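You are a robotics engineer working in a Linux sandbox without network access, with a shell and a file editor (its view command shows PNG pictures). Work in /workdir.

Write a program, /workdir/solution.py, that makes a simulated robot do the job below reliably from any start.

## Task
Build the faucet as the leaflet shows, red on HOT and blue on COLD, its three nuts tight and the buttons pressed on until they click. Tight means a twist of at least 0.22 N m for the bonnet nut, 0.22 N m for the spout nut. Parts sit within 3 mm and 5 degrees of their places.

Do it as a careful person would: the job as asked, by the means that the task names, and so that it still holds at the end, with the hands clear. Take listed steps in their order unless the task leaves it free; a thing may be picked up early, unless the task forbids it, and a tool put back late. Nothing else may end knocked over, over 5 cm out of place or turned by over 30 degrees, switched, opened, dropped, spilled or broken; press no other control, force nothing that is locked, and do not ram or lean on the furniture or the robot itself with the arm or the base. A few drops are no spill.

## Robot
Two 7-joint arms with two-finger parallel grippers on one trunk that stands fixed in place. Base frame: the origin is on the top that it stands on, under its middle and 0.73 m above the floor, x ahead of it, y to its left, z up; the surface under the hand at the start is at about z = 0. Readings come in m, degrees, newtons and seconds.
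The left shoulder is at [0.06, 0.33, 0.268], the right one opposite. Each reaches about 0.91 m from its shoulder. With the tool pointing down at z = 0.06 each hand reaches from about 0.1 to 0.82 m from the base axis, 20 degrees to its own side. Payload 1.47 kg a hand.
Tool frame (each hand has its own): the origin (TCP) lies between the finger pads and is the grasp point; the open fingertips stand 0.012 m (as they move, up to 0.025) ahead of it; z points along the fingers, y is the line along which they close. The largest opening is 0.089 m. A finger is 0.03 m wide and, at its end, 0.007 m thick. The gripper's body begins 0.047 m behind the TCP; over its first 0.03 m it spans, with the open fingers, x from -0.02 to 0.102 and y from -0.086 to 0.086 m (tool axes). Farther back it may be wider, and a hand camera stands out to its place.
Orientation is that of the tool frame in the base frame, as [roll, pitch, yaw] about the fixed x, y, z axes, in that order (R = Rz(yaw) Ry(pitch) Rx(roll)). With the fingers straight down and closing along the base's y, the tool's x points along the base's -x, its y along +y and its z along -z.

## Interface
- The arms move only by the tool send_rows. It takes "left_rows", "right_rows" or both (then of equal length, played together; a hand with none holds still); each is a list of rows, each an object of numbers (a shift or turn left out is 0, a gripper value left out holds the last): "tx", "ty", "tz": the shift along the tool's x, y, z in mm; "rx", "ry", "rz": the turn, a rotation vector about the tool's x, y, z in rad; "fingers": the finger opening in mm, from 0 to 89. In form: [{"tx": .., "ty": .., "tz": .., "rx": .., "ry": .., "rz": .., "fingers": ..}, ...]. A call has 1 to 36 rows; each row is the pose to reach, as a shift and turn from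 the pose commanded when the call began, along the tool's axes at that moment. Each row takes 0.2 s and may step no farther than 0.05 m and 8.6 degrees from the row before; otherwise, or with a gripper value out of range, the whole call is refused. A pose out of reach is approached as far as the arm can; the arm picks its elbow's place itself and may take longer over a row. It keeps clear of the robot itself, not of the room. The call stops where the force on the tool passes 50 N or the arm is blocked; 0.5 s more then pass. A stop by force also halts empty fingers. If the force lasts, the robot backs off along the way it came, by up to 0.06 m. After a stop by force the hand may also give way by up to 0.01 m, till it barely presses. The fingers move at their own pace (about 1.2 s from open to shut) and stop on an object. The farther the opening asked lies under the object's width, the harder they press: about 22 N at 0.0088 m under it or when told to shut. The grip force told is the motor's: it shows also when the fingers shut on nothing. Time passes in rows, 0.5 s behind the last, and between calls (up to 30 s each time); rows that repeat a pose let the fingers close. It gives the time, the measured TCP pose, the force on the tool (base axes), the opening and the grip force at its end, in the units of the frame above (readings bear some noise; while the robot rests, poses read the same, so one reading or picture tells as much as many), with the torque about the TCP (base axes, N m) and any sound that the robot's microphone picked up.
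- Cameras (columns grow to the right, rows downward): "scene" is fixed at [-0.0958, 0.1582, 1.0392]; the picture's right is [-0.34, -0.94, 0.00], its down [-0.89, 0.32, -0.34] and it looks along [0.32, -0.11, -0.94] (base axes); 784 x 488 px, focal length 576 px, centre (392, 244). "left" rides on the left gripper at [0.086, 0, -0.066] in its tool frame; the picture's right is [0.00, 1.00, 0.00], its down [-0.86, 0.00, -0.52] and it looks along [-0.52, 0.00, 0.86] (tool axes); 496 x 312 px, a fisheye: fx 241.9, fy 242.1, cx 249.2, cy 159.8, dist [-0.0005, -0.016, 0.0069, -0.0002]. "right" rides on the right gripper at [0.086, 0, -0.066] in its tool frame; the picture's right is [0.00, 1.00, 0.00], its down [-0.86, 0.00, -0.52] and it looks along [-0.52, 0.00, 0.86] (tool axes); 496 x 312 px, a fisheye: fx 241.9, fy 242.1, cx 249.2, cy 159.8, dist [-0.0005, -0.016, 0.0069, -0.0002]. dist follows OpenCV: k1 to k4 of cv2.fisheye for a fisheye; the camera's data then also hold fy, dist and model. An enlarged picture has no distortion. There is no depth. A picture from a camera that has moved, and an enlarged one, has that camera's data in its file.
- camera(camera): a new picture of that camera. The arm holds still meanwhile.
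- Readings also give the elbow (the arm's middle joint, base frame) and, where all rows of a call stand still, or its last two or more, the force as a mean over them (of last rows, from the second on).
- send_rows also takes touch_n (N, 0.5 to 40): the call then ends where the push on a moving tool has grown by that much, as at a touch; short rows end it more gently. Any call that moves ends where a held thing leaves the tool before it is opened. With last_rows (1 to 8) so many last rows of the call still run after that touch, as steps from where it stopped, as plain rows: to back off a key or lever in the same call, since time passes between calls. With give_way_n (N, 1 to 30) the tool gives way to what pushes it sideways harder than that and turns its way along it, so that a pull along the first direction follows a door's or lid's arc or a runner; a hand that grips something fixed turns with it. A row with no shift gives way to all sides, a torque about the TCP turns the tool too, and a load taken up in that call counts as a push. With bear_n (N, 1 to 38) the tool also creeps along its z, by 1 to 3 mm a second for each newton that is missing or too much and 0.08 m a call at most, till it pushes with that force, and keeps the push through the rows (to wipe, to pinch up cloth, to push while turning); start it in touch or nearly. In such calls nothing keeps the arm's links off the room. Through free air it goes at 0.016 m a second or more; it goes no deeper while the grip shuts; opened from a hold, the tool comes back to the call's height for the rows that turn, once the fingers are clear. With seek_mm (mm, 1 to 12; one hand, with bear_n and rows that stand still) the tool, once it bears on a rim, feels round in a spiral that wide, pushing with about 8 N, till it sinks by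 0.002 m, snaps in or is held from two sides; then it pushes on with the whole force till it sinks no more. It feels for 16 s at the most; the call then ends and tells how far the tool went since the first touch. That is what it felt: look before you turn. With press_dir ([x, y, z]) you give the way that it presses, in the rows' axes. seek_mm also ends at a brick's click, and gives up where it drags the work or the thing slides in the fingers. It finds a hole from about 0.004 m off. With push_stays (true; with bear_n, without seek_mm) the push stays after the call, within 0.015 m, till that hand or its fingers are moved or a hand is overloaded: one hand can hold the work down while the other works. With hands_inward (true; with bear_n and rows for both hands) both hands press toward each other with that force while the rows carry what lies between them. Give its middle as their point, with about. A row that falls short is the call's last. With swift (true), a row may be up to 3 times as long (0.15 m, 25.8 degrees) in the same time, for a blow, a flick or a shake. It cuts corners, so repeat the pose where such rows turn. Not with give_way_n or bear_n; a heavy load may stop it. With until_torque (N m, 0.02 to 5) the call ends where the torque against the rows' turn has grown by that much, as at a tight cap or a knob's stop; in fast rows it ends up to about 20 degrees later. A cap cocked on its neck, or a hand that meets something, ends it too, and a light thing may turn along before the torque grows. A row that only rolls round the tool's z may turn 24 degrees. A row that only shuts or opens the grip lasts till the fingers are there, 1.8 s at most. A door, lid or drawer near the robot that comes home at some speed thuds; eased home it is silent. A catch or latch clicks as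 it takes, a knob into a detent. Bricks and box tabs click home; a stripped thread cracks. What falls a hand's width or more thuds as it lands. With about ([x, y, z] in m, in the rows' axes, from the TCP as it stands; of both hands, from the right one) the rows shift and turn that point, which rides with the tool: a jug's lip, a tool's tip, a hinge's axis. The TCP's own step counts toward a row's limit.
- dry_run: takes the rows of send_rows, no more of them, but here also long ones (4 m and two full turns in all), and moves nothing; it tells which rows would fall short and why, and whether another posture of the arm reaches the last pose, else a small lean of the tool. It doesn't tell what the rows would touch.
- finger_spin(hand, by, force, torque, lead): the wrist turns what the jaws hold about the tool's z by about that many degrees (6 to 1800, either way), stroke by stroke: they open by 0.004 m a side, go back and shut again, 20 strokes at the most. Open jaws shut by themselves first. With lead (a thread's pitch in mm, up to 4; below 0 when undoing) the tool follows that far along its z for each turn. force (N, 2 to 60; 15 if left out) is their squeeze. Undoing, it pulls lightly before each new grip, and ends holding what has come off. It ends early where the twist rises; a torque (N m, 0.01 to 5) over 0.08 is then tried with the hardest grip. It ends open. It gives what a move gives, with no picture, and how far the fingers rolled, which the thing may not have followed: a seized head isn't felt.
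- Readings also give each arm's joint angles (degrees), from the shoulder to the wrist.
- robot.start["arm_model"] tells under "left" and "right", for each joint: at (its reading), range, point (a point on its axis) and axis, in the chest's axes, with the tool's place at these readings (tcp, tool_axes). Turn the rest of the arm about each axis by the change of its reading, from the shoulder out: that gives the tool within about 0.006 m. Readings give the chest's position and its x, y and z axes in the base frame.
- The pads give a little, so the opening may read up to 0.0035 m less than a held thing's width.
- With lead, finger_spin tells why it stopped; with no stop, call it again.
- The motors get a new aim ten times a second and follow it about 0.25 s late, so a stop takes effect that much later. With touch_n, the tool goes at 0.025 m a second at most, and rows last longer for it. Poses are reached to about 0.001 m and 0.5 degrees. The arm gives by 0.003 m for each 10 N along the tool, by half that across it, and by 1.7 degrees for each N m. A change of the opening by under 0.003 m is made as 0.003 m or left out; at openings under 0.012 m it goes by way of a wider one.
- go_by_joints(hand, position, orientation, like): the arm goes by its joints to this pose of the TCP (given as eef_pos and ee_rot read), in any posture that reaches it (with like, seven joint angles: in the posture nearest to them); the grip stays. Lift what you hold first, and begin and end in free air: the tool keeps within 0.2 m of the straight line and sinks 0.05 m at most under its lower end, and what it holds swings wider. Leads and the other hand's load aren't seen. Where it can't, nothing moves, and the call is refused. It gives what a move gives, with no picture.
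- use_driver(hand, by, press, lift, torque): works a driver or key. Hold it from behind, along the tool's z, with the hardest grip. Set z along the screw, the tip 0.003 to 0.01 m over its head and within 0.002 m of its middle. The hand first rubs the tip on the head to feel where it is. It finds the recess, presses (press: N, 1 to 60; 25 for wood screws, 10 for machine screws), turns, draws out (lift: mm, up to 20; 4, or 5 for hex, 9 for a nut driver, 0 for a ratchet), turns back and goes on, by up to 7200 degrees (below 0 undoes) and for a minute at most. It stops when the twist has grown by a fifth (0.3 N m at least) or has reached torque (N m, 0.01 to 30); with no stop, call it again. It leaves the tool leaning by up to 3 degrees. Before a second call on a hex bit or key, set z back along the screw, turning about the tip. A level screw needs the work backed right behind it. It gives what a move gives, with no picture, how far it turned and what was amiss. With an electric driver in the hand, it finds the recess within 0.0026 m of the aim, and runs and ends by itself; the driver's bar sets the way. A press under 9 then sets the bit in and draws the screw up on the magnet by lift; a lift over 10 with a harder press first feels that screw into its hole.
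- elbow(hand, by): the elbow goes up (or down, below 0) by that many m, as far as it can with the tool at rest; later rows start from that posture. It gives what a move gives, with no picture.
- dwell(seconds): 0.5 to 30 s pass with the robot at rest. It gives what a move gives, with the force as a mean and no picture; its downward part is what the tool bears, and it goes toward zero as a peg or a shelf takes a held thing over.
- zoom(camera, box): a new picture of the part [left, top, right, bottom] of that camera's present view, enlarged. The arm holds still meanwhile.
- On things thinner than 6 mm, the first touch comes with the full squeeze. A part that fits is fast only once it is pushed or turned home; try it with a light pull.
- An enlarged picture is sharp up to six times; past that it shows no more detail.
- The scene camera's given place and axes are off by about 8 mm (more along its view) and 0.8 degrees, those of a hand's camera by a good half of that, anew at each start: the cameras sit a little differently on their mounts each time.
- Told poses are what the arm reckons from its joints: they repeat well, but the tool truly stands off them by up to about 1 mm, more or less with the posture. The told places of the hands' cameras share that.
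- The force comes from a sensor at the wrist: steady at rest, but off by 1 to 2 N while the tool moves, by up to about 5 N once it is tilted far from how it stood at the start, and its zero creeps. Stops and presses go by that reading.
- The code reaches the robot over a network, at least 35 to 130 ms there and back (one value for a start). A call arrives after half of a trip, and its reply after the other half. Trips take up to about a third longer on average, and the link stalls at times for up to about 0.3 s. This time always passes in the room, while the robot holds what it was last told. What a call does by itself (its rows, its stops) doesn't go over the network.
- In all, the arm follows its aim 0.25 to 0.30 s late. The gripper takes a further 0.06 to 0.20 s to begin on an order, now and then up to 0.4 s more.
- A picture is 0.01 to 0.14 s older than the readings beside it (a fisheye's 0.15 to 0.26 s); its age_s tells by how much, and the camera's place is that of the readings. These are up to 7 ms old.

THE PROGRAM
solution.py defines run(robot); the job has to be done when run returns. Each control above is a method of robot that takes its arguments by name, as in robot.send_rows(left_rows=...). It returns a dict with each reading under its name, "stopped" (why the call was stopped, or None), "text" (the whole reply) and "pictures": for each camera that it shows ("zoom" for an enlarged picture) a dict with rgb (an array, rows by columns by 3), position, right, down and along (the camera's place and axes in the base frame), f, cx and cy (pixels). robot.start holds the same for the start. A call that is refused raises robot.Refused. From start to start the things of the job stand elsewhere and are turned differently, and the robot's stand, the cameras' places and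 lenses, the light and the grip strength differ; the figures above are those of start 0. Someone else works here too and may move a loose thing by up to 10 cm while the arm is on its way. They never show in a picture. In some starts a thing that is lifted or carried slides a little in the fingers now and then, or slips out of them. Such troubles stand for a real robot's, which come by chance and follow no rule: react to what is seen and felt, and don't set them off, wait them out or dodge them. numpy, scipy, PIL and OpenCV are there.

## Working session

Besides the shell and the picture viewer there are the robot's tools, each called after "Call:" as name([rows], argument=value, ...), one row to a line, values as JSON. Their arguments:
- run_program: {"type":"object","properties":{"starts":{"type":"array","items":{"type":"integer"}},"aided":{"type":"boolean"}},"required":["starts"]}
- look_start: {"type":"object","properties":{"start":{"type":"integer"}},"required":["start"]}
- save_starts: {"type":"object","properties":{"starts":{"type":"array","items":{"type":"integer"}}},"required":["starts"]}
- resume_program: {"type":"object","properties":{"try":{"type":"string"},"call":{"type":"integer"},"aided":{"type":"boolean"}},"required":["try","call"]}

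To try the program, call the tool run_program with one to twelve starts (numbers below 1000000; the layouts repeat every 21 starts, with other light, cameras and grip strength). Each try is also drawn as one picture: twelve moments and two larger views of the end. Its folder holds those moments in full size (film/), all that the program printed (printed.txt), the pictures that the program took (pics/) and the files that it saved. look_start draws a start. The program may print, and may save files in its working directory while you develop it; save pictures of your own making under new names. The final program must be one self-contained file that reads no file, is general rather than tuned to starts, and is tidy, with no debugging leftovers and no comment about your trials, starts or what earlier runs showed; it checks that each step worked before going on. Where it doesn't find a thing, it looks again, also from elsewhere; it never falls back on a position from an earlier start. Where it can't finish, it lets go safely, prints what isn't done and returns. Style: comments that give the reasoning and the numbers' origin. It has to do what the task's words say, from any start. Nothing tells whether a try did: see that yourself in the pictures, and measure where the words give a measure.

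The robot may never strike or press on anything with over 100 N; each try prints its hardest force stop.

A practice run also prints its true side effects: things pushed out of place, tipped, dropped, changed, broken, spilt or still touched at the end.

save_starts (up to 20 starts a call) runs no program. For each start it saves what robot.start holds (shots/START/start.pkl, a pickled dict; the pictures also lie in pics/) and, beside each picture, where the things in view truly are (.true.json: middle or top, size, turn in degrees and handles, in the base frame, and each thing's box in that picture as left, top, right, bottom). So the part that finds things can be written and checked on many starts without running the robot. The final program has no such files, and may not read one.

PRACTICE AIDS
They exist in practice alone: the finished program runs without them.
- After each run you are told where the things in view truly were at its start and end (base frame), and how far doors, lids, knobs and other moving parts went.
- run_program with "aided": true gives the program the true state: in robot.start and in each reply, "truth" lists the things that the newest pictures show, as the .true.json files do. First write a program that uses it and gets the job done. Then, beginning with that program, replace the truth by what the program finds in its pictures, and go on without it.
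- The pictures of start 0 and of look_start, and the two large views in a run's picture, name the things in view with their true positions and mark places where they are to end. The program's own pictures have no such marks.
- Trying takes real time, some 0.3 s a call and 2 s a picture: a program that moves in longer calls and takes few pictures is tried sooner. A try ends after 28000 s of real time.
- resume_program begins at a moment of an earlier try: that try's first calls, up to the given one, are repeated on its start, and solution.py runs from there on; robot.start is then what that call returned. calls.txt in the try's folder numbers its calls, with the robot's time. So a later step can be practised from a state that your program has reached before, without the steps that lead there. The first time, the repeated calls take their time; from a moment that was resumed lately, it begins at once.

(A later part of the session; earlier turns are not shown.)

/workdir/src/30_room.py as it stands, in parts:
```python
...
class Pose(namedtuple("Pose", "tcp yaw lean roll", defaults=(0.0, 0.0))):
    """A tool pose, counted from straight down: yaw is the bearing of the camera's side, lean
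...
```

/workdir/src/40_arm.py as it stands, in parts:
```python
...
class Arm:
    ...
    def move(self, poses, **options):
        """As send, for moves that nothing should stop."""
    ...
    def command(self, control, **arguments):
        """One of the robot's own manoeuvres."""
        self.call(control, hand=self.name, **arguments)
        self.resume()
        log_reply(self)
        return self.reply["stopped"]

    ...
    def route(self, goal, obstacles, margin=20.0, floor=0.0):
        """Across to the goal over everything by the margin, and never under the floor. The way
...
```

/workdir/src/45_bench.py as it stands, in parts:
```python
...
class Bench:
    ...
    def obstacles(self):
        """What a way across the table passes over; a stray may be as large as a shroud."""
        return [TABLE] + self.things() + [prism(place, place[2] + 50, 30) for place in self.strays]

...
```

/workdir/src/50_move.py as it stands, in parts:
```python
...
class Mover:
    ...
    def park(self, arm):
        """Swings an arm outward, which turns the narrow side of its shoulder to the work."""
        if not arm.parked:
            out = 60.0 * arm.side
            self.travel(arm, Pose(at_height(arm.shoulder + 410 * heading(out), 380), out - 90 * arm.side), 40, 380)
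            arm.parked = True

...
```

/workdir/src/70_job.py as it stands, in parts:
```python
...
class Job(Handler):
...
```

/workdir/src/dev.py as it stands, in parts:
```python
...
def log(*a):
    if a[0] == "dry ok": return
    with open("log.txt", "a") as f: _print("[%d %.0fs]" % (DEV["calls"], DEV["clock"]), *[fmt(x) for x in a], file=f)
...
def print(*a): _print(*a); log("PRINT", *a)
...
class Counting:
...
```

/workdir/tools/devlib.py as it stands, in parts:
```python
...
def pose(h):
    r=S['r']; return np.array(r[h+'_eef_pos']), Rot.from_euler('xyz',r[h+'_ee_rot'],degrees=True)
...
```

```bash
cd /workdir && cat src/70_job.py src/90_run.py src/dev.py src/dev_drop.py src/dev_run.py tools/build.sh tools/s.sh
```

```text
# ---------------------------------------------------------------- the job

NUT_TORQUE = 0.32  # N m: the 0.22 asked for, with a margin for the wrist sensor's drift
THREAD_PITCH = 1.5
SPOUT_DRAG = 2.0  # how far its nut takes the spout along, clockwise, as it gets tight
# The fingers' gap for pressing a part home, clear of the post or stem that sticks out through it.
STRADDLE = {"plate": 40, "ring": 32, "spout": 32, "shroud": 14, "handle": 12}


class Job(Handler):
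    def place(self, arm, part, height):
        """The point at that height on the axis of the part's post, as this arm reckons it."""
        return at_height(arm.posts[self.bench.side(part.post)], height)

    def square_yaw(self, part):
        return bearing(self.bench.frame[:, 0]) + {"plate": 90, "spout": 180}.get(part.kind_name, 0)

    def fitting_frame(self, arm):
        """The held part's turn on its post: square to the stand, and the easiest for the arm."""
        part, things = arm.hold.part, self.bench.things() + COLUMNS
        points = hand_points(arm.hold.width + 8)
        points = points[points[:, 2] < -15]

        def cost(frame):
            pose = arm.hold.tool(self.place(arm, part, part.kind.stop), frame)
            room = clearance(pose.tcp + points @ pose.axes.T, things)
            # The posts were measured with the wrist within 70 degrees of the working yaw.
            return (max(0, abs(wrap(pose.yaw - self.working_yaw(arm))) - 45) + 20 * max(0, 10 - room)
                    + 0.3 * abs(arm.wrist_turn(pose) - arm.wrist_turn(arm.pose)) + 50 * max(0, arm.strain(pose) + 5))

        square = self.square_yaw(part) + SPOUT_DRAG * (part.kind_name == "spout")
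        return min(map(yawed, square + np.arange(0, 360, part.kind.period or 5)), key=cost)

    def measure_on_post(self, arm, part, frame):
        """The part's best fit anywhere along its post; the seat wins unless another is clearly better."""
        kind, place = part.kind, self.place(arm, part, 0)
        view = arm.zoom(at_height(place, kind.seat + part.height), 34 + kind.period / 12)
        model, turns = (kind.model.hub(), []) if part.kind_name == "spout" else (kind.model, [UP] * bool(kind.period))
        fits = [self.bench.rate(part, [view], fit_outline([view], model, at_height(place, z), frame, 2,
                                                          np.diag([0.5, 0.5, 2]), turns))
                for z in np.arange(kind.seat, kind.entry + 3, 4)]
        keep("after", part.name, view, place, frame, arm.tcp, arm.axes, arm.gap, truth_of(part))
        log("on post", part.name, fits[0].score, fits[0].foot - at_height(place, kind.seat), "best", max(fits, key=by_score)[:2], "yaw", bearing(fits[0].frame[:, 0]), truth_of(part))
        return max(fits, key=lambda fit: fit.score * (1.2 if fit is fits[0] else 1))

    def lower(self, arm):
        """Brings the held part over its post and down as far as the hand can take it."""
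        part, frame = arm.hold.part, self.fitting_frame(arm)
        kind, spout = part.kind, part.kind_name == "spout"
        self.go(arm, arm.hold.tool(self.place(arm, part, kind.entry + 15), frame))
        self.look_in_hand(arm)
        arm.feel(arm.hold.tool(self.place(arm, part, kind.entry + 3), frame), 4)
        goal = arm.hold.tool(self.place(arm, part, kind.stop - 1), frame).tcp[2]
        # A push of over 5 N swivels the spout in the pads. Once well on its post, it is left to the fingertips.
        force, deep_enough = (5, POST_TOP[0] - 12) if spout else (12, kind.stop + 2)
        for attempt in range(3):
            arm.feel(arm.pose.at_height(goal), force, 1.5, give_way_n=1)  # the chamfers then steer the hand
            height = arm.held_pose()[0][2]
            log("lowered", part.name, arm.held_pose()[0] - self.place(arm, part, 0), "force", arm.force, arm.pose[1:], true_hold(arm))
            if height < deep_enough or attempt == 2:
                break
            arm.send([arm.pose] * 2, bear_n=min(force, 8), seek_mm=4, press_dir=(-UP @ arm.axes).tolist())
            log("sought", part.name, arm.held_pose()[0] - self.place(arm, part, 0), "force", arm.force)
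            arm.line(arm.pose.moved(UP))
        if spout:  # if it has swivelled, its hub is higher than the hand reckons
            height = max(height, self.measure_on_post(arm, part, frame).foot[2] - 3)
        if height > max(deep_enough, kind.entry - (20 if spout else 4)):
            arm.line(arm.pose.moved((kind.entry + 10 - arm.held_pose()[0][2]) * UP), 6)
            raise Trouble("it does not go onto its post")
        self.let_go(arm)
        part.on_post = True

    def go_over_post(self, arm, part, height, gap):
        """Brings the empty hand upright over the part's post, and only there changes the fingers' gap."""
        pose = Pose(self.place(arm, part, height), arm.pose.yaw)
        if flat(arm.tcp - pose.tcp) > 25 and (part.kind_name != "spout" or not part.on_post):
            pose = pose._replace(yaw=self.working_yaw(arm))
        self.go(arm, pose, margin=8)
        if abs(arm.gap - gap) > 3:
            arm.fingers(gap)

    def tighten(self, arm, part):
        """Runs a nut down with the wrist, which turns about the tool's own axis."""
        kind = part.kind
        reach = kind.tips + fingertip(kind.widths[TOP])  # from the nut's foot to the TCP
        place = self.place(arm, part, min(part.foot[2], kind.stop + 1) + reach)
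        if np.linalg.norm(arm.tcp - place) > 15:
            self.go_over_post(arm, part, place[2] + 30, kind.widths[TOP] + FINGER_PLAY)
        pose = Pose(place, arm.pose.yaw)
        arm.line(pose.moved(3 * UP))
        arm.line(pose)
        for _ in range(6):  # a call makes two to three of the four and a half turns
            stopped = arm.command("finger_spin", by=1440, force=15, torque=NUT_TORQUE, lead=THREAD_PITCH)
            log("spin", arm.pose, arm.tcp[2] - reach, arm.gap, arm.reply[arm.name + "_ft_torque"])
            if stopped and arm.tcp[2] - reach > kind.seat + 3.5:  # askew: turned back, it drops into the thread's start
                arm.command("finger_spin", by=-450, force=30, lead=-THREAD_PITCH)
            elif stopped and "torque asked for" in stopped:
                return
        raise Trouble("it does not get tight")

    def press(self, arm, part):
        """Pushes a part home with the fingertips; tells whether it then feels seated."""
        gap, kind = STRADDLE.get(part.kind_name, 0), part.kind
        reach = part.height + fingertip(gap)  # from the part's foot to the TCP
        self.go_over_post(arm, part, max(kind.entry, part.top) + fingertip(gap) + 10, gap)
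        arm.feel(arm.pose.at_height(kind.seat + reach - 14), 25, 1.2)  # the arm gives by 8 mm under that force
        log("pressed", part.name, arm.tcp[2] - reach - kind.seat, arm.force)
        return abs(arm.tcp[2] - reach - kind.seat) < 2.5

    def seal_is_in(self, arm, part):
        """Straight down its bore, a seal that lies flat is a black ring around the brass floor."""
        top = self.place(arm, part, part.kind.seat + part.height)
        pose = Pose(top, self.working_yaw(arm), 17)
        self.go(arm, pose._replace(tcp=at_height(top, 240) - pose.axes @ CAMERA_PLACE), fingers=45)
        view = arm.zoom(top, 18)
        ring, floor = (view.share("black", top + radius * heading(np.arange(0, 360, 10.0))) for radius in (7, 1.5))
        keep("bore", part.name, view, top, truth_of(part))
        log("bore", ring, floor, truth_of(part))
        return ring > 0.7 and floor < 0.5

    def see_on_post(self, arm, part):
        """Looks whether the part is on its post, and notes how it sits there."""
        if part.kind_name == "seal":
            fit = Fit(float(self.seal_is_in(arm, part)), self.place(arm, part, part.kind.seat), LEVEL)
        else:
            self.go_over_post(arm, part, 185, max(arm.gap, 45))
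            fit = self.measure_on_post(arm, part, yawed(part.yaw))
        part.foot, part.frame, part.on_post = fit.foot, fit.frame, True
        if fit.score < 0.33:
            part.lose(self.place(arm, part, part.kind.entry))
        return part.on_post

    def sits_right(self, arm, part):
        if not self.see_on_post(arm, part):
            raise Trouble("it is not on its post")
        askew = abs(wrap(part.yaw - self.square_yaw(part), 90)) if part.kind_name == "handle" else 0
        return abs(part.foot[2] - part.kind.seat) < 2.5 and askew < 3.5

    def square_spout(self, arm):
        """Tells whether the spout still points straight ahead after its nut was tightened. If not,
        shutting the jaws around its tube turns it back."""
        (spout,) = self.bench.named("spout")
        foot, square = self.place(arm, spout, spout.kind.seat), yawed(self.square_yaw(spout))
        self.go(arm, Pose(at_height(foot + square @ [90, 0, 0], 250), self.working_yaw(arm)), fingers=60)
        view = arm.zoom(foot + square @ [75, 0, 45], 100)
        turned = [square @ yawed(angle) for angle in np.arange(-20, 20.1, 0.5)]
        spout.frame = max(turned, key=lambda frame: best_shift(view, *SPOUT.outline(foot, frame, view.eye), 0.5, 0.4)[1])
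        keep("spout", "spout", view, foot, square, truth_of(spout))
        log("spout yaw", wrap(spout.yaw - self.square_yaw(spout)), truth_of(spout), self.square_yaw(spout))
        if abs(wrap(spout.yaw - self.square_yaw(spout))) < 3:
            return True
        pose = tube_hold(spout, 90, 0, 0).tool(foot, square @ yawed(SPOUT_DRAG / 2))
        self.go(arm, pose.moved(50 * UP), fingers=89)
        arm.feel(pose, 8)
        arm.fingers(20)
        arm.fingers(60)
        arm.line(pose.moved(50 * UP))
        return False

    def finish(self, arm, part):
        """Makes a part that is on its post fast, and checks it. What does not sit right is taken
        off again by the next attempt, except for a nut, which that one tightens anew."""
        if part.kind_name.endswith("nut"):
            self.tighten(arm, part)
            part.done = self.sits_right(arm, part) and (part.kind_name != "spout nut" or self.square_spout(arm))
        elif part.kind_name in ("spout", "button"):
            part.on_post = self.press(arm, part) or self.sits_right(arm, part)
            part.done = part.on_post and (part.kind_name == "spout" or "snap" in arm.heard)
        else:
            if not (seated := self.sits_right(arm, part)):
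                self.press(arm, part)
                seated = self.sits_right(arm, part)
            part.on_post = part.done = seated
        if not part.done:
            raise Trouble("it does not sit right")
        part.foot = self.place(arm, part, part.kind.seat)

    def empty_hands(self):
        for arm in self.arms:
            if arm.hold:
                self.set_down(arm)

    def fit(self, part):
        """One attempt to fit a part, from wherever the last attempt left it."""
        self.empty_hands()
        arm = min(self.arms, key=lambda arm: arm.parked)
        if part.foot is None:
            fell_at_post = part.last_place is not None and flat(part.last_place - self.place(arm, part, 0)) < 20
            if not (fell_at_post and self.see_on_post(arm, part)):
                self.find(part)
        if not part.on_post:
            arm = self.pick(part)
            while not arm.hold.ready:
                arm = self.hand_over(arm)
            self.lower(arm)
        self.finish(arm, part)

    def build(self):
        persist("the survey", self.survey, 3)
        for part in self.bench.parts:
            for arm in self.arms:
                arm.heard = ""
            persist("the " + part.name, lambda: self.fit(part), 10)

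    def withdraw(self):
        persist("putting a part down", self.empty_hands, 3)
        for arm in self.arms:
            persist("clearing the hands", lambda: self.park(arm), 3)


def persist(name, step, attempts):
    for _ in range(attempts):
        try:
            return step()
        except Trouble as trouble:
            print(f"Trouble with {name}: {trouble}")
    raise Trouble(f"{attempts} attempts at {name} have failed")


def run(robot):
    job = Job(robot)
    for stage in (job.build, job.withdraw):
        try:
            stage()
        except Trouble as trouble:
            print("Giving up:", trouble)
    missing = [part.name for part in job.bench.parts if not part.done]
    print("Not done: " + ", ".join(missing) if missing else "The faucet is built.")


import pickle, os, time
np.set_printoptions(precision=1, suppress=True, linewidth=250)
DEV = dict(calls=0, truth={}, clock=0.0)
def fmt(a):
    if isinstance(a, (float, np.floating)): return "%.2f" % a
    if isinstance(a, (tuple, list)): return "(" + " ".join(fmt(x) for x in a) + ")"
    if isinstance(a, dict): return " ".join(str(k) + "=" + fmt(x) for k, x in a.items())
    return str(a)
def log(*a):
    if a[0] == "dry ok": return
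    with open("log.txt", "a") as f: _print("[%d %.0fs]" % (DEV["calls"], DEV["clock"]), *[fmt(x) for x in a], file=f)
import builtins; _print = builtins.print
def print(*a): _print(*a); log("PRINT", *a)
def sounds(r):
    known = ("stops so far", "clock", "left", "right", "chest", "head pan")
    return [l[:330].replace("; the commanded pose is now the measured one", "") for l in r["text"].split("\n") if not l.startswith(known) and "changed by as much" not in l and l.strip()]
def log_reply(arm):
    s = sounds(arm.reply)
    if s: log("   reply", s)
TRUE_NAME = {"plate": "cover plate", "diverter": "spray diverter", "ring": "bearing ring", "spout": "swivel spout", "seal": "valve seal", "shroud": "valve shroud", "handle": "cross handle"}
def truths(part):
    n = TRUE_NAME.get(part.kind_name, part.name if part.kind_name in ("cartridge", "button") else part.kind_name)
    return [t for t in DEV.get("latest", []) if t["name"] == n]
def truth_of(part): return [(np.array(t["centre"]) * 1000, t["foot_top_z"][0] * 1000, t["yaw"], t["tilt"]) for t in truths(part)]
def true_hold(arm):
    T = truth_of(arm.hold.part)
    if not T: return ""
    foot, frame = arm.held_pose(); c = foot + frame @ ([83, 0, 41.5] if arm.hold.part.kind_name == "spout" else [0, 0, arm.hold.part.height / 2])
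    t = min(T, key=lambda t: np.linalg.norm(t[0] - c))
    return "TRUE shift %s tilt %s" % ((t[0] - c) @ arm.axes, t[3])
class Counting:
    def __init__(self, robot): self.r = robot; self.start = robot.start; self.Refused = robot.Refused
    def __getattr__(self, name):
        def call(**kw):
            DEV["calls"] += 1; out = getattr(self.r, name)(**kw)
            if out.get("truth"): DEV["latest"] = out["truth"]
            DEV["clock"] = out.get("clock", DEV["clock"])
            return out
        return call
def keep(tag, kind, view, *rest):
    d = dict(view.__dict__); d.pop("fields"); d["rgb"] = cv2.imencode(".png", view.rgb[..., ::-1])[1]
    with open("kept.pkl", "ab") as f: pickle.dump((DEV["calls"], tag, kind, d, rest), f)
def keep_all(tag, kind, views, *rest):
    for v in views: keep(tag, kind, v, *rest)
def dev_lifted(job, arm): pass
def packed(v):
    d = dict(v.__dict__); d["fields"] = {}; d["rgb"] = cv2.imencode(".png", v.rgb)[1]; return d
def unpacked(d):
    v = View.__new__(View); v.__dict__.update(d); v.rgb = cv2.imdecode(d["rgb"], 1); return v
def save_state(job):
    if not os.path.exists("first.pkl"): pickle.dump({(a.name, s): [packed(v) for v in vs] for (a, s), vs in job.first_views.items()}, open("first.pkl", "wb"))
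    P = job.bench.parts
    st = dict(bench={k: v for k, v in job.bench.__dict__.items() if k != "parts"}, parts=[{k: v for k, v in p.__dict__.items() if k != "kind"} for p in P],
              arms=[dict(mount=a.mount, parked=a.parked, gains=a.gains, posts=a.posts, lens=a.lens, bias=a.bias, heard=a.heard) for a in job.arms],
              holds=[a.hold and (P.index(a.hold.part), tuple(a.hold[1:])) for a in job.arms], calls=DEV["calls"])
    pickle.dump(st, open("state_%d.pkl" % DEV["calls"], "wb"))
def restore(job, path):
    st = pickle.load(open(path, "rb")); job.bench.__dict__.update(st["bench"]); DEV["calls"] += st["calls"]
    for p, d in zip(job.bench.parts, st["parts"]): p.__dict__.update(d)
    for a, d, h in zip(job.arms, st["arms"], st["holds"]):
        a.__dict__.update(d); a.hold = h and Hold(job.bench.parts[h[0]], *h[1]); a.read(a.reply); a.resume()
    names = {a.name: a for a in job.arms}
    job.first_views = {(names[n], s): [unpacked(d) for d in ds] for (n, s), ds in pickle.load(open(os.path.dirname(path) + "/first.pkl", "rb")).items()}
    return job
def resumed(robot, path):
    robot = Counting(robot)
    robot.start = dict(robot.dwell(seconds=0.5), pictures=pickle.load(open("/workdir/shots/0/start.pkl", "rb"))["pictures"])
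    return restore(Job(robot), path)
_fit, _run = Job.fit, run
def fit(self, part):
    if part.done: return
    save_state(self); log("=====", part.name, "cpu", time.process_time()); return _fit(self, part)
Job.fit = fit
def guarded(f):
    try: f()
    except Exception:
        import traceback; log("CRASH", traceback.format_exc()); raise
def carry_on(robot, path, upto=99):
    job = resumed(robot, path); job.survey = lambda: None
    def go():
        try: job.build()
        except Trouble as t: print("Giving up:", t)
        job.withdraw()
    guarded(go)

_lower, FORCED = Job.lower, set()
def lower(self, arm):
    part = arm.hold.part
    rng = np.random.default_rng(int(abs(arm.posts[0][0] + arm.tcp[1]) * 1000) + SEED)
    if part.name in FORCED or rng.random() > CHANCE.get(part.kind_name, CHANCE["other"]): return _lower(self, arm)
    FORCED.add(part.name)
    goal = arm.hold.tool(self.place(arm, part, part.kind.entry + 15), self.fitting_frame(arm))
    route = arm.route(goal, self.bench.obstacles())
    if not arm.can_follow(route): return _lower(self, arm)
    k = rng.integers(1, len(route))
    if k > 20: arm.move(route[:k - 20]); route = route[k - 20:]; k = 20
    rows = arm.rows(route[:k + 1])
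    for r in rows[k - 1:]: r["fingers"] = float(arm.hold.width + 8)
    arm.call("send_rows", **{arm.name + "_rows": rows}); arm.resume()
    log("FORCED", part.name, k, len(route), route[k - 1].tcp + route[k - 1].axes @ arm.hold.foot)
    arm.fingers(0)
    log("STILL HELD"); return _lower(self, arm)
Job.lower = lower
def build(self):
    persist("the survey", self.survey, 3)
    for part in self.bench.parts:
        if part.kind_name in ("handle", "button") and not [p for p in self.bench.named("cartridge") if p.post == part.post][0].done: continue
        if part.kind_name == "spout nut" and not self.bench.named("spout")[0].done: continue
        for arm in self.arms: arm.heard = ""
        try: persist("the " + part.name, lambda: self.fit(part), 4)
        except Trouble as t: self.robot.camera(camera="scene"); log("FAILED", part.name, truth_of(part))
Job.build = build
SEED, CHANCE = 1, {"other": 0.6, "plate": 1}
def run(robot): guarded(lambda: _run(Counting(robot)))


def run(robot): guarded(lambda: _run(Counting(robot)))
#!/bin/bash
# build.sh [dev run file]  (no argument: final program)
cd /workdir
if [ -n "$1" ]; then cat src/[0-9]*.py src/dev.py src/$1.py > solution.py; else cat src/[0-9]*.py | python3 tools/strip_log.py > solution.py; fi
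python3 -c "import ast;ast.parse(open('solution.py').read())"
#!/bin/bash
# s.sh run "part name" [width]: a part's log, without the routine lines
/workdir/tools/sec.sh $1 "$2" 2000 | grep -v "=====\|] plan\|] gripped\|in hand\|] spin\|fingers rolled\|DROPPED\|slipped out\|] ways\|] dry\|] not at\|reply (stops so far: [0-9]*, the hardest at [0-9]* N)\|] leads.*()$" | sed -E 's/^\[([0-9]*) [0-9]*s\]/\1/; s/  */ /g; s/\. / /g; s/\.\]/]/g; s/\.00([^0-9])/\1/g; s/\[ /[/g; s/([0-9]{2})\.[0-9]+/\1/g; s/ \]/]/g; s/\(0(\.0[0-9])? \[[^]]*\]\) ?//g' | sed "s/ $2//" | grep -v "leads.*()$" | cut -c1-${3:-170}
```

```bash
cd /workdir && tools/build.sh && wc solution.py && grep -n "log(\|keep(\|keep_all(\|dev_\|truth" solution.py | head; cat tools/strip_log.py; cat tools/fk.py
```

```text
  1944  13100 103929 solution.py
153:        new, old = (cv2.GaussianBlur(np.log(np.float32(rgb) + 20), (0, 0), 1.0) for rgb in (self.rgb, old))
178:    image = cv2.GaussianBlur(np.log(np.float32(rgb) + 20), (0, 0), blur)
import sys,re
out=[l for l in sys.stdin.read().split('\n') if not re.match(r'\s*(log|log_reply|keep|keep_scene|keep_all|dev_\w+)\(',l)]
sys.stdout.write('\n'.join(out))
S=pickle.load(open('/workdir/shots/0/start.pkl','rb'))
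def fk(name,q):
    M=S['arm_model'][name]; R=np.eye(3); t=np.zeros(3); pts=[]
    for at,p,ax,a in zip(M['at'],M['point'],M['axis'],q):
        p=1000*np.array(p); pts.append(R@p+t+[0,0,268]); r=turn(np.radians(a-at)*unit(np.array(ax)))
        t=t+R@(p-r@p); R=R@r
    return np.array(pts), R@(1000*np.array(M['tcp']))+t+[0,0,268]
```

Call:
run_program(starts=[24])

```text
start 24: the program ran to its end; ended at 996 s after 429 calls; force stops 0; side effects: none; picture: runs/037_start24/film.png
truly, at the start (base frame, m): cover plate middle [0.22, -0.075, 0.007], turned -110.0 degrees; valve seal middle [0.107, -0.133, 0.007], turned -126.0 degrees; hot cartridge middle [0.191, 0.173, 0.037], turned -107.0 degrees; valve shroud middle [0.333, -0.265, 0.025], turned -87.0 degrees; cross handle middle [0.448, 0.072, 0.008], turned -36.0 degrees; valve seal middle [0.194, -0.295, 0.007], turned -91.0 degrees; cold cartridge middle [0.22, 0.269, 0.037], turned -107.0 degrees; valve shroud middle [0.327, -0.346, 0.025], turned -71.0 degrees; cross handle middle [0.429, 0.238, 0.008], turned -71.0 degrees; spray diverter middle [0.205, 0.221, 0.022], turned -107.0 degrees; bearing ring middle [0.524, -0.343, 0.004], turned -73.0 degrees; swivel spout middle [0.383, 0.363, 0.056], turned -77.0 degrees; bonnet nut middle [0.312, 0.158, 0.009], turned -73.0 degrees; hot button middle [0.464, -0.252, 0.006], turned -119.0 degrees; bonnet nut middle [0.304, 0.241, 0.009], turned -69.0 degrees; cold button middle [0.404, -0.219, 0.006], turned -83.0 degrees
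truly, at the end (base frame, m): cover plate middle [0.361, -0.049, 0.07], turned -90.0 degrees; valve seal middle [0.361, 0.052, 0.08], turned -95.0 degrees; hot cartridge middle [0.36, 0.052, 0.119], turned -107.0 degrees; valve shroud middle [0.36, 0.052, 0.102], turned -47.0 degrees; cross handle middle [0.36, -0.152, 0.135], turned -90.0 degrees; valve seal middle [0.36, -0.151, 0.08], turned -64.0 degrees; cold cartridge middle [0.359, -0.152, 0.119], turned -147.0 degrees; valve shroud middle [0.359, -0.152, 0.102], turned -26.0 degrees; cross handle middle [0.36, 0.051, 0.135], turned 179.0 degrees; spray diverter middle [0.36, -0.05, 0.116], turned -138.0 degrees; bearing ring middle [0.36, -0.05, 0.081], turned -30.0 degrees; swivel spout middle [0.278, -0.047, 0.127], turned -92.0 degrees; bonnet nut middle [0.36, -0.152, 0.109], turned -116.0 degrees; hot button middle [0.36, 0.052, 0.149], turned -80.0 degrees; bonnet nut middle [0.36, 0.052, 0.109], turned -90.0 degrees; cold button middle [0.359, -0.152, 0.149], turned 55.0 degrees
The faucet is built.
```

```bash
cd /workdir && cat src/dev_x.py | head -50; cat tools/sub.py; cat tools/why.py; cat tools/off.py; python3 - <<'E'
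import pickle,numpy as np
np.set_printoptions(precision=3,suppress=True,linewidth=200)
S=pickle.load(open('/workdir/shots/0/start.pkl','rb'))
for n in ('left','right'):
    M=S['arm_model'][n]
    print(n, M['at'])
    for p,a in zip(M['point'],M['axis']): print(np.array(p),np.array(a))
    print(M['tcp'],M['tool_axes'])
E
```

```text
def run(robot):
    job = resumed(robot, "/workdir/runs/031_start26/state_263.pkl")
    part = job.bench.named("spout")[0]; kind = part.kind
    arm, hold, pose = job.plan_grasp(part)
    job.go(arm, job.hover(job.approach(hold, pose)), fingers=30); job.look_closely(arm, part)
    for d, off, force in ((92, (0, 0), 12), (92, (1.5, 0), 12), (92, (-1, 1), 12), (72, (0, 0), 12), (72, (1, 1), 12), (72, (-1.5, 0), 12)):
        log("-----", d, off)
        hold = Hold.at(part, Pose(None, 180, 0).axes, np.array([d, 0, 16 + SPOUT_RISE * d]), (0, 14), 18, TOP, 10)
        pose = hold.tool(part.foot, part.frame)
        job.go(arm, job.approach(hold, pose), fingers=30); arm.feel(pose, 8); job.grip(arm, hold, part.foot, part.frame); part.foot = None
        arm.line(pose.moved(60 * UP), 6)
        frame = job.fitting_frame(arm); at = lambda z: arm.hold.tool(job.place(arm, part, z) + [*off, 0], frame)
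        job.go(arm, at(kind.entry + 30).moved([0, 150, 0])); job.go(arm, at(kind.entry + 15)); job.look_in_hand(arm)
        arm.feel(at(kind.entry + 3), 4)
        for k in range(3):
            arm.send(arm.between(arm.pose, arm.pose.at_height(at(kind.stop - 1).tcp[2]), 2.0), touch_n=force, give_way_n=1)
            arm.zoom(arm.tcp, 40); log("lowered", arm.held_pose()[0] - job.place(arm, part, 0), arm.pose, arm.force, true_hold(arm))
            if arm.held_pose()[0][2] < 110: break
            if k == 1: arm.send([arm.pose] * 2, bear_n=8, seek_mm=4, press_dir=(-UP @ arm.axes).tolist()); arm.line(arm.pose.moved(UP))
        job.let_go(arm); arm.line(arm.pose.moved(50 * UP)); arm.zoom(part.foot, 60); log("let go", truth_of(part))
        pose = Pose(job.place(arm, part, 135 + 31 + fingertip(31)), bearing(job.bench.frame[:, 0]))
        job.go(arm, pose, fingers=31)
        arm.feel(pose.moved(-53 * UP), 25, 2); log("pressed", arm.tcp[2] - fingertip(31) - 31, arm.force, arm.gap)
        arm.line(pose); arm.zoom(part.foot, 60); log("after", truth_of(part))
        part.foot, part.frame = job.place(arm, part, 85.5), frame @ turn([0, np.radians(2.5), 0])
    part.done = True
    for part in (job.bench.named("handle")[1], job.bench.named("button")[0], job.bench.named("spout nut")[0]):
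        arm, hold, pose = job.plan_grasp(part)
        job.go(arm, job.hover(job.approach(hold, pose)), fingers=40); job.look_closely(arm, part)
        for lean, direction in ((0, 0), (20, 180)):
            top = Pose(part.foot + part.height * UP, pose.yaw, lean); top = top.moved(-top.axes @ [-15 * np.sign(lean) * 0.85, 0, fingertip(0)])
            arm.line(top.moved(8 * UP), fingers=0); arm.fingers(0)
            arm.feel(top.moved(-6 * UP), 4, 1.0); log("on top", arm.tcp - top.tcp, arm.force)
            arm.send([arm.pose] * 4 + arm.between(arm.pose, arm.pose.moved(25 * heading(pose.yaw + direction)), 3), bear_n=4, press_dir=(-UP @ arm.axes).tolist()); log("dragged", arm.tcp - top.tcp, arm.force)
            arm.line(arm.pose.moved(70 * UP), fingers=40); part.foot = part.foot + 25 * heading(pose.yaw + direction)
            try: job.look_closely(arm, part)
            except Trouble as t: log(t, truth_of(part)); break
            log(truth_of(part))
def sub(p,a,b):
    p='/workdir/src/'+p; s=open(p).read(); assert s.count(a)==1,(p,a,s.count(a)); open(p,'w').write(s.replace(a,b))
def cut(p,start,end,b):
    "replace from start up to (not including) end"
    p='/workdir/src/'+p; s=open(p).read(); assert s.count(start)==1,(p,start,s.count(start)); i=s.index(start); j=s.index(end,i+1) if end else len(s)
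    open(p,'w').write(s[:i]+b+s[j:])
exec(open('/workdir/tools/off.py').read())
def log(*a): _print(*[fmt(x) for x in a])
class Fake:
    start=pickle.load(open('/workdir/shots/0/start.pkl','rb'))
def job_of(run,n): return restore(Job(Fake()),'/workdir/runs/%s/state_%d.pkl'%(run,n))
def part_of(job,name): return [p for p in job.bench.parts if p.name==name][0]
def label(job,t):
    b=job.bench
    for n,L in [('stand',b.stand()),('leaflet',b.leaflet),('holder',b.holders),('column',COLUMNS)]+[(p.name,p.prisms()) for p in b.parts if p.foot is not None]:
        for i,q in enumerate(L):
            if np.allclose(q,t): return '%s%d'%(n,i)
def why(job,p,n=4):
    b=job.bench; floors,things=b.around(p); things=things+COLUMNS; log(p.name,p.foot,'axis',p.axis,'stand',b.middle,'floors',[label(job,f) for f in floors[1:]]); rows=[]; cnt=[0,0,0]
    for hold in table_holds(p):
        pose,back=job.grasp_pose(hold,floors); near=hold.approach(pose); hv=job.hover(near)
        pts=np.vstack([q.hand(hold.width+12) for q in (pose,near)])
        st=min(max(a.strain(pose),a.strain(hv)) for a in job.arms); cnt[0]+=1; cnt[1]+=st<=0; cnt[2]+=back<=hold.spare
        c=[clearance(pts,things),clearance(pts,floors)]
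        if st<=0 and back<=hold.spare: rows.append((min(c[0],c[1]+1.5),fmt(pose),'end %d back %.1f/%.1f'%(hold.end,back,hold.spare),fmt(c),label(job,things[np.argmin([clearance(pts,[t]) for t in things])])))
    _print('  holds/reach/depth',cnt)
    for r in sorted(rows,key=lambda r:-r[0])[:n]: _print('  ',*r[1:])
if __name__=='__main__' and len(sys.argv)>3:
    for k in range(1,len(sys.argv),3):
        job=job_of(sys.argv[k],int(sys.argv[k+1])); why(job,part_of(job,sys.argv[k+2]))
"""offline harness: exec the sources, load kept views"""
import glob,pickle,sys,time
src="".join(open(f).read() for f in sorted(glob.glob('/workdir/src/[0-9]*.py')) if True)+open('/workdir/src/dev.py').read()
exec(compile(src,'solution','exec'))
def kept(run,tag=None,kind=None):
    out=[]
    for path in sorted(glob.glob('/workdir/runs/%s*/kept.pkl'%run)):
        f=open(path,'rb')
        while True:
            try: c,t,k,d,rest=pickle.load(f)
            except EOFError: break
            if (tag and t!=tag) or (kind and k!=kind): continue
            v=View.__new__(View); v.__dict__.update(d); v.fields={}; v.rgb=np.ascontiguousarray(cv2.imdecode(d['rgb'],1)[...,::-1])
            n=path.split('/')[-2]
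            out.append((n[:3]+'s'+n[9:]+':%d'%c,k,v,rest))
    return out
def draw(v,sets,gamma=1.0,label=''):
    im=np.ascontiguousarray((255*(v.rgb[...,::-1]/255.)**gamma).astype(np.uint8))
    for pts,col in sets:
        for p in v.project(pts):
            if abs(p).max()<5000: cv2.circle(im,tuple(np.int32(np.round(p*8))),9,col,-1,cv2.LINE_AA,3)
    cv2.putText(im,label,(4,18),0,0.6,(0,255,0),2)
    return im
def ol(v,model,fit,col=(0,255,0)): return model.outline(fit.foot,fit.frame,v.eye)[0],col
def sheet(ims,cols,size,path='/workdir/v/a.png'):
    t=[]
    for im in ims:
        s=size/max(im.shape[:2]); r=cv2.resize(im,None,fx=s,fy=s,interpolation=cv2.INTER_AREA if s<1 else cv2.INTER_CUBIC)
        o=np.zeros((size,size,3),np.uint8); o[:r.shape[0],:r.shape[1]]=r[:size,:size]; t.append(o)
    while len(t)%cols: t.append(0*t[0])
    cv2.imwrite(path,np.vstack([np.hstack(t[k:k+cols]) for k in range(0,len(t),cols)]))
SURVEYS=['023_start%d'%k for k in (0,1,2,4)]+['024_start%d'%k for k in (3,5,7,9,11,13,15,17)]
def survey_of(run):
    K=[x for x in kept(run,'survey') if x[0].split(':')[0]==run[:3]+'s'+run[9:]]
    return K,pickle.load(open('/workdir/runs/%s/truth.pkl'%run,'rb'))
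def crop(v,p,r,sets=(),label='',n=300):
    w=View.__new__(View); w.__dict__.update(v.__dict__); c=v.project(p); h=r*v.px_per_mm(p); s=n/2/h
    w.rgb=cv2.warpAffine(v.rgb,np.array([[s,0,n/2-s*c[0]],[0,s,n/2-s*c[1]]]),(n,n),flags=cv2.INTER_CUBIC); w.f=v.f*s; w.centre=(v.centre-c)*s+n/2
    return draw(w,sets,label=label)
def bench_of(run):
    d=pickle.load(open('/workdir/runs/%s/bench.pkl'%run,'rb')); b=Bench(); P=d.pop('parts'); b.__dict__.update(d)
    for p,(f,fr) in zip(b.parts,P): p.foot,p.frame=f,fr
    return b
left [68.32, -33.09, -27.14, 114.9, -14.42, 95.04, -136.21]
[0.06 0.33 0.  ] [ 0.  0. -1.]
[0.06 0.33 0.  ] [0.929 0.369 0.   ]
[0.001 0.479 0.245] [ 0.202 -0.507 -0.838]
[0.038 0.451 0.271] [ 0.686  0.684 -0.249]
[0.293 0.234 0.376] [-0.719  0.689 -0.088]
[0.293 0.234 0.376] [ 0.692  0.722 -0.001]
[0.347 0.181 0.279] [0.001 0.001 1.   ]
[0.3473, 0.1809, 0.1291] [[-1.0, 0.0, 0.0007], [0.0, 1.0, -0.0008], [-0.0007, -0.0008, -1.0]]
right [57.41, -24.0, -20.4, 124.77, -8.3, 78.01, -139.59]
[ 0.06 -0.33  0.  ] [0. 0. 1.]
[ 0.06 -0.33  0.  ] [-0.843  0.539  0.   ]
[-0.004 -0.43   0.268] [-0.219 -0.343  0.914]
[ 0.035 -0.402  0.288] [-0.618  0.773  0.142]
[ 0.31  -0.183  0.291] [ 0.745  0.634 -0.208]
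[ 0.31  -0.183  0.291] [-0.648  0.762  0.001]
[ 0.368 -0.134  0.195] [-0.  0. -1.]
[0.3678, -0.1342, 0.0447] [[-1.0, 0.0004, 0.0004], [0.0004, 1.0, 0.0003], [-0.0004, 0.0003, -1.0]]
```

```bash
cd /workdir && cat > src/dev_x.py <<'E'

def run(robot):
    robot = Counting(robot); job = Job(robot); L, R = job.arms
    def show(tag, arm): log(tag, arm.name, arm.joints, "elbow", 1000 * np.array(arm.reply[arm.name + "_elbow"]), "tcp", arm.tcp, arm.pose[1:])
    def el(arm, by=0.3):
        try: arm.command("elbow", by=by); show("  elbow %.1f" % by, arm)
        except Trouble as t: log("  elbow refused", t)
    def to(arm, *p):
        goal = Pose(np.array(p[:3], float), *p[3:])
        try: arm.move(arm.route(goal, job.bench.obstacles()))
        except Trouble as t: log("trouble", t)
        show("went", arm)
    show("start", L); show("start", R); el(L); el(R)
    job.park(R); show("parked", R); el(R)
    for p in [(330, 0, 300, -90), (200, 100, 250, -90), (100, 80, 250, -90), (450, 450, 250, 0), (100, 600, 250, 90), (330, -250, 250, -90), (300, 330, 250, 0)]:
        to(L, *p); el(L)
    to(L, 330, 0, 300, -90, 0); to(L, 330, 0, 280, -90, 85); el(L); to(L, 330, 0, 300, -90, 0); el(L)
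    to(L, 330, 0, 280, -45, 60, 60); el(L); to(L, 330, 0, 300, -90, 0); el(L)
    to(L, 330, 0, 280, 0, 0, 85); el(L); to(L, 330, 0, 300, -90, 0); el(L)
    to(L, 330, 0, 280, 0, 0, -85); el(L); to(L, 330, 0, 300, -90, 0); el(L)
    el(L, -0.1); to(L, 400, 300, 300, 0); to(L, 330, 0, 300, -90); to(L, 400, 300, 300, 0); to(L, 330, 0, 300, -90); el(L)
    job.park(L); show("parked", L); el(L)
E
tools/build.sh dev_x
```

```text
(no output)
```

Call:
run_program(starts=[0])

```text
start 0: the program ran to its end; ended at 117 s after 46 calls; force stops 0; side effects: none; picture: runs/038_start0/film.png
truly, at the start (base frame, m): cover plate middle [0.233, -0.082, 0.007], turned -91.0 degrees; valve seal middle [0.166, -0.141, 0.007], turned -103.0 degrees; hot cartridge middle [0.175, 0.144, 0.037], turned -93.0 degrees; valve shroud middle [0.323, -0.246, 0.025], turned -92.0 degrees; cross handle middle [0.406, 0.142, 0.008], turned -70.0 degrees; valve seal middle [0.246, -0.347, 0.007], turned -120.0 degrees; cold cartridge middle [0.18, 0.244, 0.037], turned -93.0 degrees; valve shroud middle [0.332, -0.381, 0.025], turned -93.0 degrees; cross handle middle [0.383, 0.272, 0.008], turned -47.0 degrees; spray diverter middle [0.177, 0.194, 0.022], turned -93.0 degrees; bearing ring middle [0.52, -0.258, 0.004], turned -72.0 degrees; swivel spout middle [0.395, 0.381, 0.056], turned -101.0 degrees; bonnet nut middle [0.251, 0.164, 0.009], turned -97.0 degrees; hot button middle [0.389, -0.373, 0.006], turned -124.0 degrees; bonnet nut middle [0.315, 0.174, 0.009], turned -68.0 degrees; cold button middle [0.398, -0.217, 0.006], turned -121.0 degrees
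truly, at the end (base frame, m): cover plate middle [0.233, -0.082, 0.007], turned -91.0 degrees; valve seal middle [0.166, -0.141, 0.007], turned -103.0 degrees; hot cartridge middle [0.175, 0.144, 0.037], turned -93.0 degrees; valve shroud middle [0.323, -0.246, 0.025], turned -92.0 degrees; cross handle middle [0.406, 0.142, 0.008], turned -70.0 degrees; valve seal middle [0.246, -0.347, 0.007], turned -120.0 degrees; cold cartridge middle [0.18, 0.244, 0.037], turned -93.0 degrees; valve shroud middle [0.332, -0.381, 0.025], turned -93.0 degrees; cross handle middle [0.383, 0.272, 0.008], turned -47.0 degrees; spray diverter middle [0.177, 0.194, 0.022], turned -93.0 degrees; bearing ring middle [0.52, -0.258, 0.004], turned -72.0 degrees; swivel spout middle [0.395, 0.381, 0.056], turned -101.0 degrees; bonnet nut middle [0.251, 0.164, 0.009], turned -97.0 degrees; hot button middle [0.389, -0.373, 0.006], turned -124.0 degrees; bonnet nut middle [0.315, 0.174, 0.009], turned -68.0 degrees; cold button middle [0.398, -0.217, 0.006], turned -121.0 degrees
```

```bash
cd /workdir && cat runs/038_start0/log.txt | cut -c1-260
```

```text
[0 0s] start left [  68.3  -33.1  -27.1  114.9  -14.4   95.  -136.2] elbow [ 38.2 451.  539. ] tcp [347.4 180.9 397.2] (180.00 0.00 -0.00)
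[0 0s] start right [  57.4  -24.   -20.4  124.8   -8.3   78.  -139.6] elbow [  35.  -401.9  556. ] tcp [ 367.8 -134.1  312.7] (-180.00 0.00 0.00)
[1 1s]   elbow 0.3 left [  57.2  -30.6  -20.3  115.2  -10.1   93.7 -141.1] elbow [ 18.  430.2 545.1] tcp [347.4 180.7 397. ] (180.00 0.00 -0.00)
[2 2s]   elbow 0.3 right [  57.4  -24.   -20.4  124.8   -8.3   78.  -139.6] elbow [  34.9 -402.2  555.9] tcp [ 367.8 -134.1  312.7] (-180.00 0.00 0.00)
[4 7s] parked right [  6.  -23.6 -51.5 104.6 -18.5  90.4 -73.2] elbow [ -23.  -379.9  550. ] tcp [ 264.3 -685.3  379.9] (30.00 0.00 0.00)
[5 9s]   elbow 0.3 right [-36.8 -13.5 -19.7 105.3  -4.7  87.3 -85.7] elbow [  33.  -332.   563.9] tcp [ 265.2 -684.8  379.7] (29.90 -0.20 -0.10)
[6 12s] went left [ 49.1 -10.1   1.5 115.9   0.4  74.4 -39.7] elbow [ 58.9 329.2 566. ] tcp [329.6  -0.3 300.1] (-90 0.00 0.00)
[7 13s]   elbow 0.3 left [ 49.1 -10.1   1.5 115.9   0.4  74.4 -39.7] elbow [ 58.9 329.2 566. ] tcp [329.6  -0.1 300.2] (-90.10 0.00 -0.20)
[8 15s] went left [ 53.1 -42.2   4.4 148.8   3.2  73.2 -34.7] elbow [-38.  454.  519.9] tcp [200.1 100.2 249.3] (-90 0.00 0.00)
[9 16s]   elbow 0.3 left [ 53.  -42.1   4.4 148.7   3.2  73.3 -34.7] elbow [-38.  453.  520.9] tcp [200.5  99.9 249.5] (-90.10 0.10 0.00)
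[10 18s] went left [ 58.9 -48.   17.  150.3  12.8  76.8 -22.1] elbow [-48.  480.1 501. ] tcp [ 99.7  79.3 249.8] (-90 0.00 0.00)
[11 19s]   elbow 0.3 left [ 69.3 -46.4   9.1 150.6   6.8  75.6 -15.9] elbow [-10.1 492.  508. ] tcp [ 99.4  79.6 249.7] (-89.80 -0.10 0.00)
[12 23s] went left [ 23.4 -16.1 -37.  126.3 -10.3  66.9  -8.4] elbow [ 34.9 375.1 561.1] tcp [450.  450.4 250.7] (0 0.00 0.00)
[13 24s]   elbow 0.3 left [ 23.4 -16.1 -37.  126.4 -10.3  66.9  -8.4] elbow [ 34.9 375.1 561.1] tcp [449.9 450.  250.7] (-0.00 0.10 -0.10)
[14 27s] went left [-31.2 -54.4 -36.9 146.5 -29.6  82.5  39.4] elbow [-139.1  245.9  472.9] tcp [ 99.9 599.6 249.9] (90 0.00 0.00)
[15 29s]   elbow 0.3 left [-63.6 -42.7 -14.  148.2 -10.   73.7  18.7] elbow [-23.  191.  518.1] tcp [100.7 600.  249.8] (90.00 0.20 0.10)
[17 38s] went left [ 41.9  40.8  40.2  63.1 -25.3  84.  -12.8] elbow [203.1 157.1 464.1] tcp [ 329.6 -249.9  252.1] (-90 0.00 0.00)
[18 39s]   elbow 0.3 left [ 46.8  38.4  30.7  63.5 -18.9  82.4 -15.6] elbow [189.  152.9 470.1] tcp [ 329.3 -250.   252. ] (-90.00 0.20 0.30)
[19 44s] went left [ -3.1 -48.9   2.2 152.1   1.9  77.   -2. ] elbow [-126.   318.   500.1] tcp [300.3 329.9 250.5] (0 0.00 0.00)
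[20 44s]   elbow 0.3 left [ -3.1 -48.8   2.3 152.    1.9  77.   -2. ] elbow [-124.9  318.   500.9] tcp [300.6 329.7 250.5] (0.00 -0.20 -0.20)
[21 48s] went left [ 28.6 -10.7  20.5 115.8   3.5  74.5 -42.2] elbow [ 45.9 317.  565. ] tcp [329.5  -0.4 299. ] (-90 0 0.00)
[22 51s] went left [  48.3  -21.6  -24.4  157.3  100.4   62.9 -140.9] elbow [ 33.9 392.1 558. ] tcp [329.7   0.1 278.7] (-90 85 0.00)
[23 52s]   elbow 0.3 left [  48.3  -21.6  -24.4  157.3  100.4   62.9 -140.8] elbow [ 33.9 392.1 558. ] tcp [329.6   0.  278.8] (-90.14 84.70 0.05)
[24 55s] went left [ 29.4 -11.1  19.3 116.3   3.9  74.  -42.5] elbow [ 45.  319.2 565. ] tcp [330.    0.4 300. ] (-90 0 0.00)
[25 56s]   elbow 0.3 left [ 29.4 -11.1  19.2 116.3   4.   74.  -42.6] elbow [ 45.  319.2 565. ] tcp [329.9   0.5 300.1] (-89.80 0.30 0.00)
[26 60s] went left [ -6.4 -84.2  84.3 157.3   0.   16.3  38.4] elbow [-223.1  245.9  302.9] tcp [330.4   0.3 280. ] (-45 60 60)
[27 62s]   elbow 0.3 left [ 32.3 -16.8  48.6 149.6 -86.   69.8  93.1] elbow [ -4.  324.1 559.1] tcp [330.8  -0.2 280.3] (-45.31 59.79 60.14)
[28 67s] went left [ 74.5 -11.1 -21.6 116.   -4.2  74.4 -35.7] elbow [ 75.9 343.1 564.9] tcp [329.5  -0.1 300.3] (-90 0 0.00)
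[29 68s]   elbow 0.3 left [ 74.4 -11.1 -21.5 116.1  -4.2  74.3 -35.7] elbow [ 76.1 343.9 565. ] tcp [329.5   0.  300.1] (-90.10 -0.00 0.00)
[30 73s] went left [ 75.6  52.9 -13.   58.8 -36.9 143.9  45.7] elbow [137.   77.  404.2] tcp [329.6  -0.1 279.1] (0 0 85)
[31 74s]   elbow 0.3 left [ 75.6  52.9 -13.   58.8 -36.9 143.9  45.7] elbow [137.   77.  404.2] tcp [329.6   0.  279.1] (0.11 -0.15 85.10)
[32 79s] went left [ 73.2 -11.1 -20.6 116.1  -4.   74.  -36.1] elbow [ 74.9 343.  564.9] tcp [331.2   0.  300.2] (-90 0 0.00)
[33 80s]   elbow 0.3 left [ 73.2 -11.1 -20.5 116.1  -4.1  74.  -36. ] elbow [ 74.9 343.  564.9] tcp [331.1   0.1 300.1] (-90.10 0.20 0.20)
[34 85s] went left [ 65.9 -26.4 -40.3 157.1  98.1  54.9 -51.9] elbow [ 52.1 430.2 547.8] tcp [329.8   0.5 280.3] (0 0 -85)
[35 86s]   elbow 0.3 left [ 56.3 -23.5 -31.7 157.2  99.5  59.5 -51.2] elbow [ 40.9 408.  555.1] tcp [329.9   0.4 280.2] (0.10 0.00 -84.80)
[36 92s] went left [ 64.3 -10.5 -12.4 116.1  -2.1  74.2 -37.4] elbow [ 69.2 338.  565. ] tcp [329.1  -0.4 300.2] (-90 0 0.00)
[37 93s]   elbow 0.3 left [ 64.3 -10.5 -12.4 116.   -2.1  74.2 -37.4] elbow [ 69.2 338.  565. ] tcp [329.2  -0.4 300.3] (-90.00 0.10 -0.20)
[38 95s]   elbow -0.1 left [146.7 -53.2 -64.6 112.1 -46.3  95.2  -0.4] elbow [271.1 412.  462.1] tcp [329.4  -0.4 300. ] (-90.00 0.10 -0.20)
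[39 98s] went left [ 89.9 -63.2 -50.9 126.4 -44.8 100.3  50.3] elbow [ 99.9 577.  430. ] tcp [399.7 299.9 300.6] (0 0.00 0.00)
[40 101s] went left [146.7 -53.3 -64.5 112.1 -46.6  95.3  -0.5] elbow [271.2 411.9 461.1] tcp [330.6  -0.1 300.1] (-90 0.00 0.00)
[41 104s] went left [ 89.7 -62.8 -51.1 126.5 -44.8 100.   50.3] elbow [ 98.8 576.  430.9] tcp [400.7 300.2 299.9] (0 0.00 0.00)
[42 108s] went left [146.8 -52.9 -64.6 112.  -46.4  95.4  -0.5] elbow [270.1 411.  462.8] tcp [329.7   0.1 300. ] (-90 0.00 0.00)
[43 109s]   elbow 0.3 left [107.9 -17.2 -50.2 115.8 -13.7  75.8 -27.6] elbow [115.2 369.  558.1] tcp [329.3   0.2 299.8] (-90.10 -0.10 0.10)
[45 115s] parked left [ 41.  -53.9 -56.8 100.8 -45.4 109.  -49.4] elbow [-77.2 507.  464.1] tcp [265.1 685.3 379.4] (-30.00 0.00 0.00)
[46 117s]   elbow 0.3 left [-11.2 -17.1 -40.5 104.8 -10.9  88.5 -80.2] elbow [  6.  354.  559.9] tcp [264.8 685.7 379.5] (-30.10 0.10 -0.10)
```

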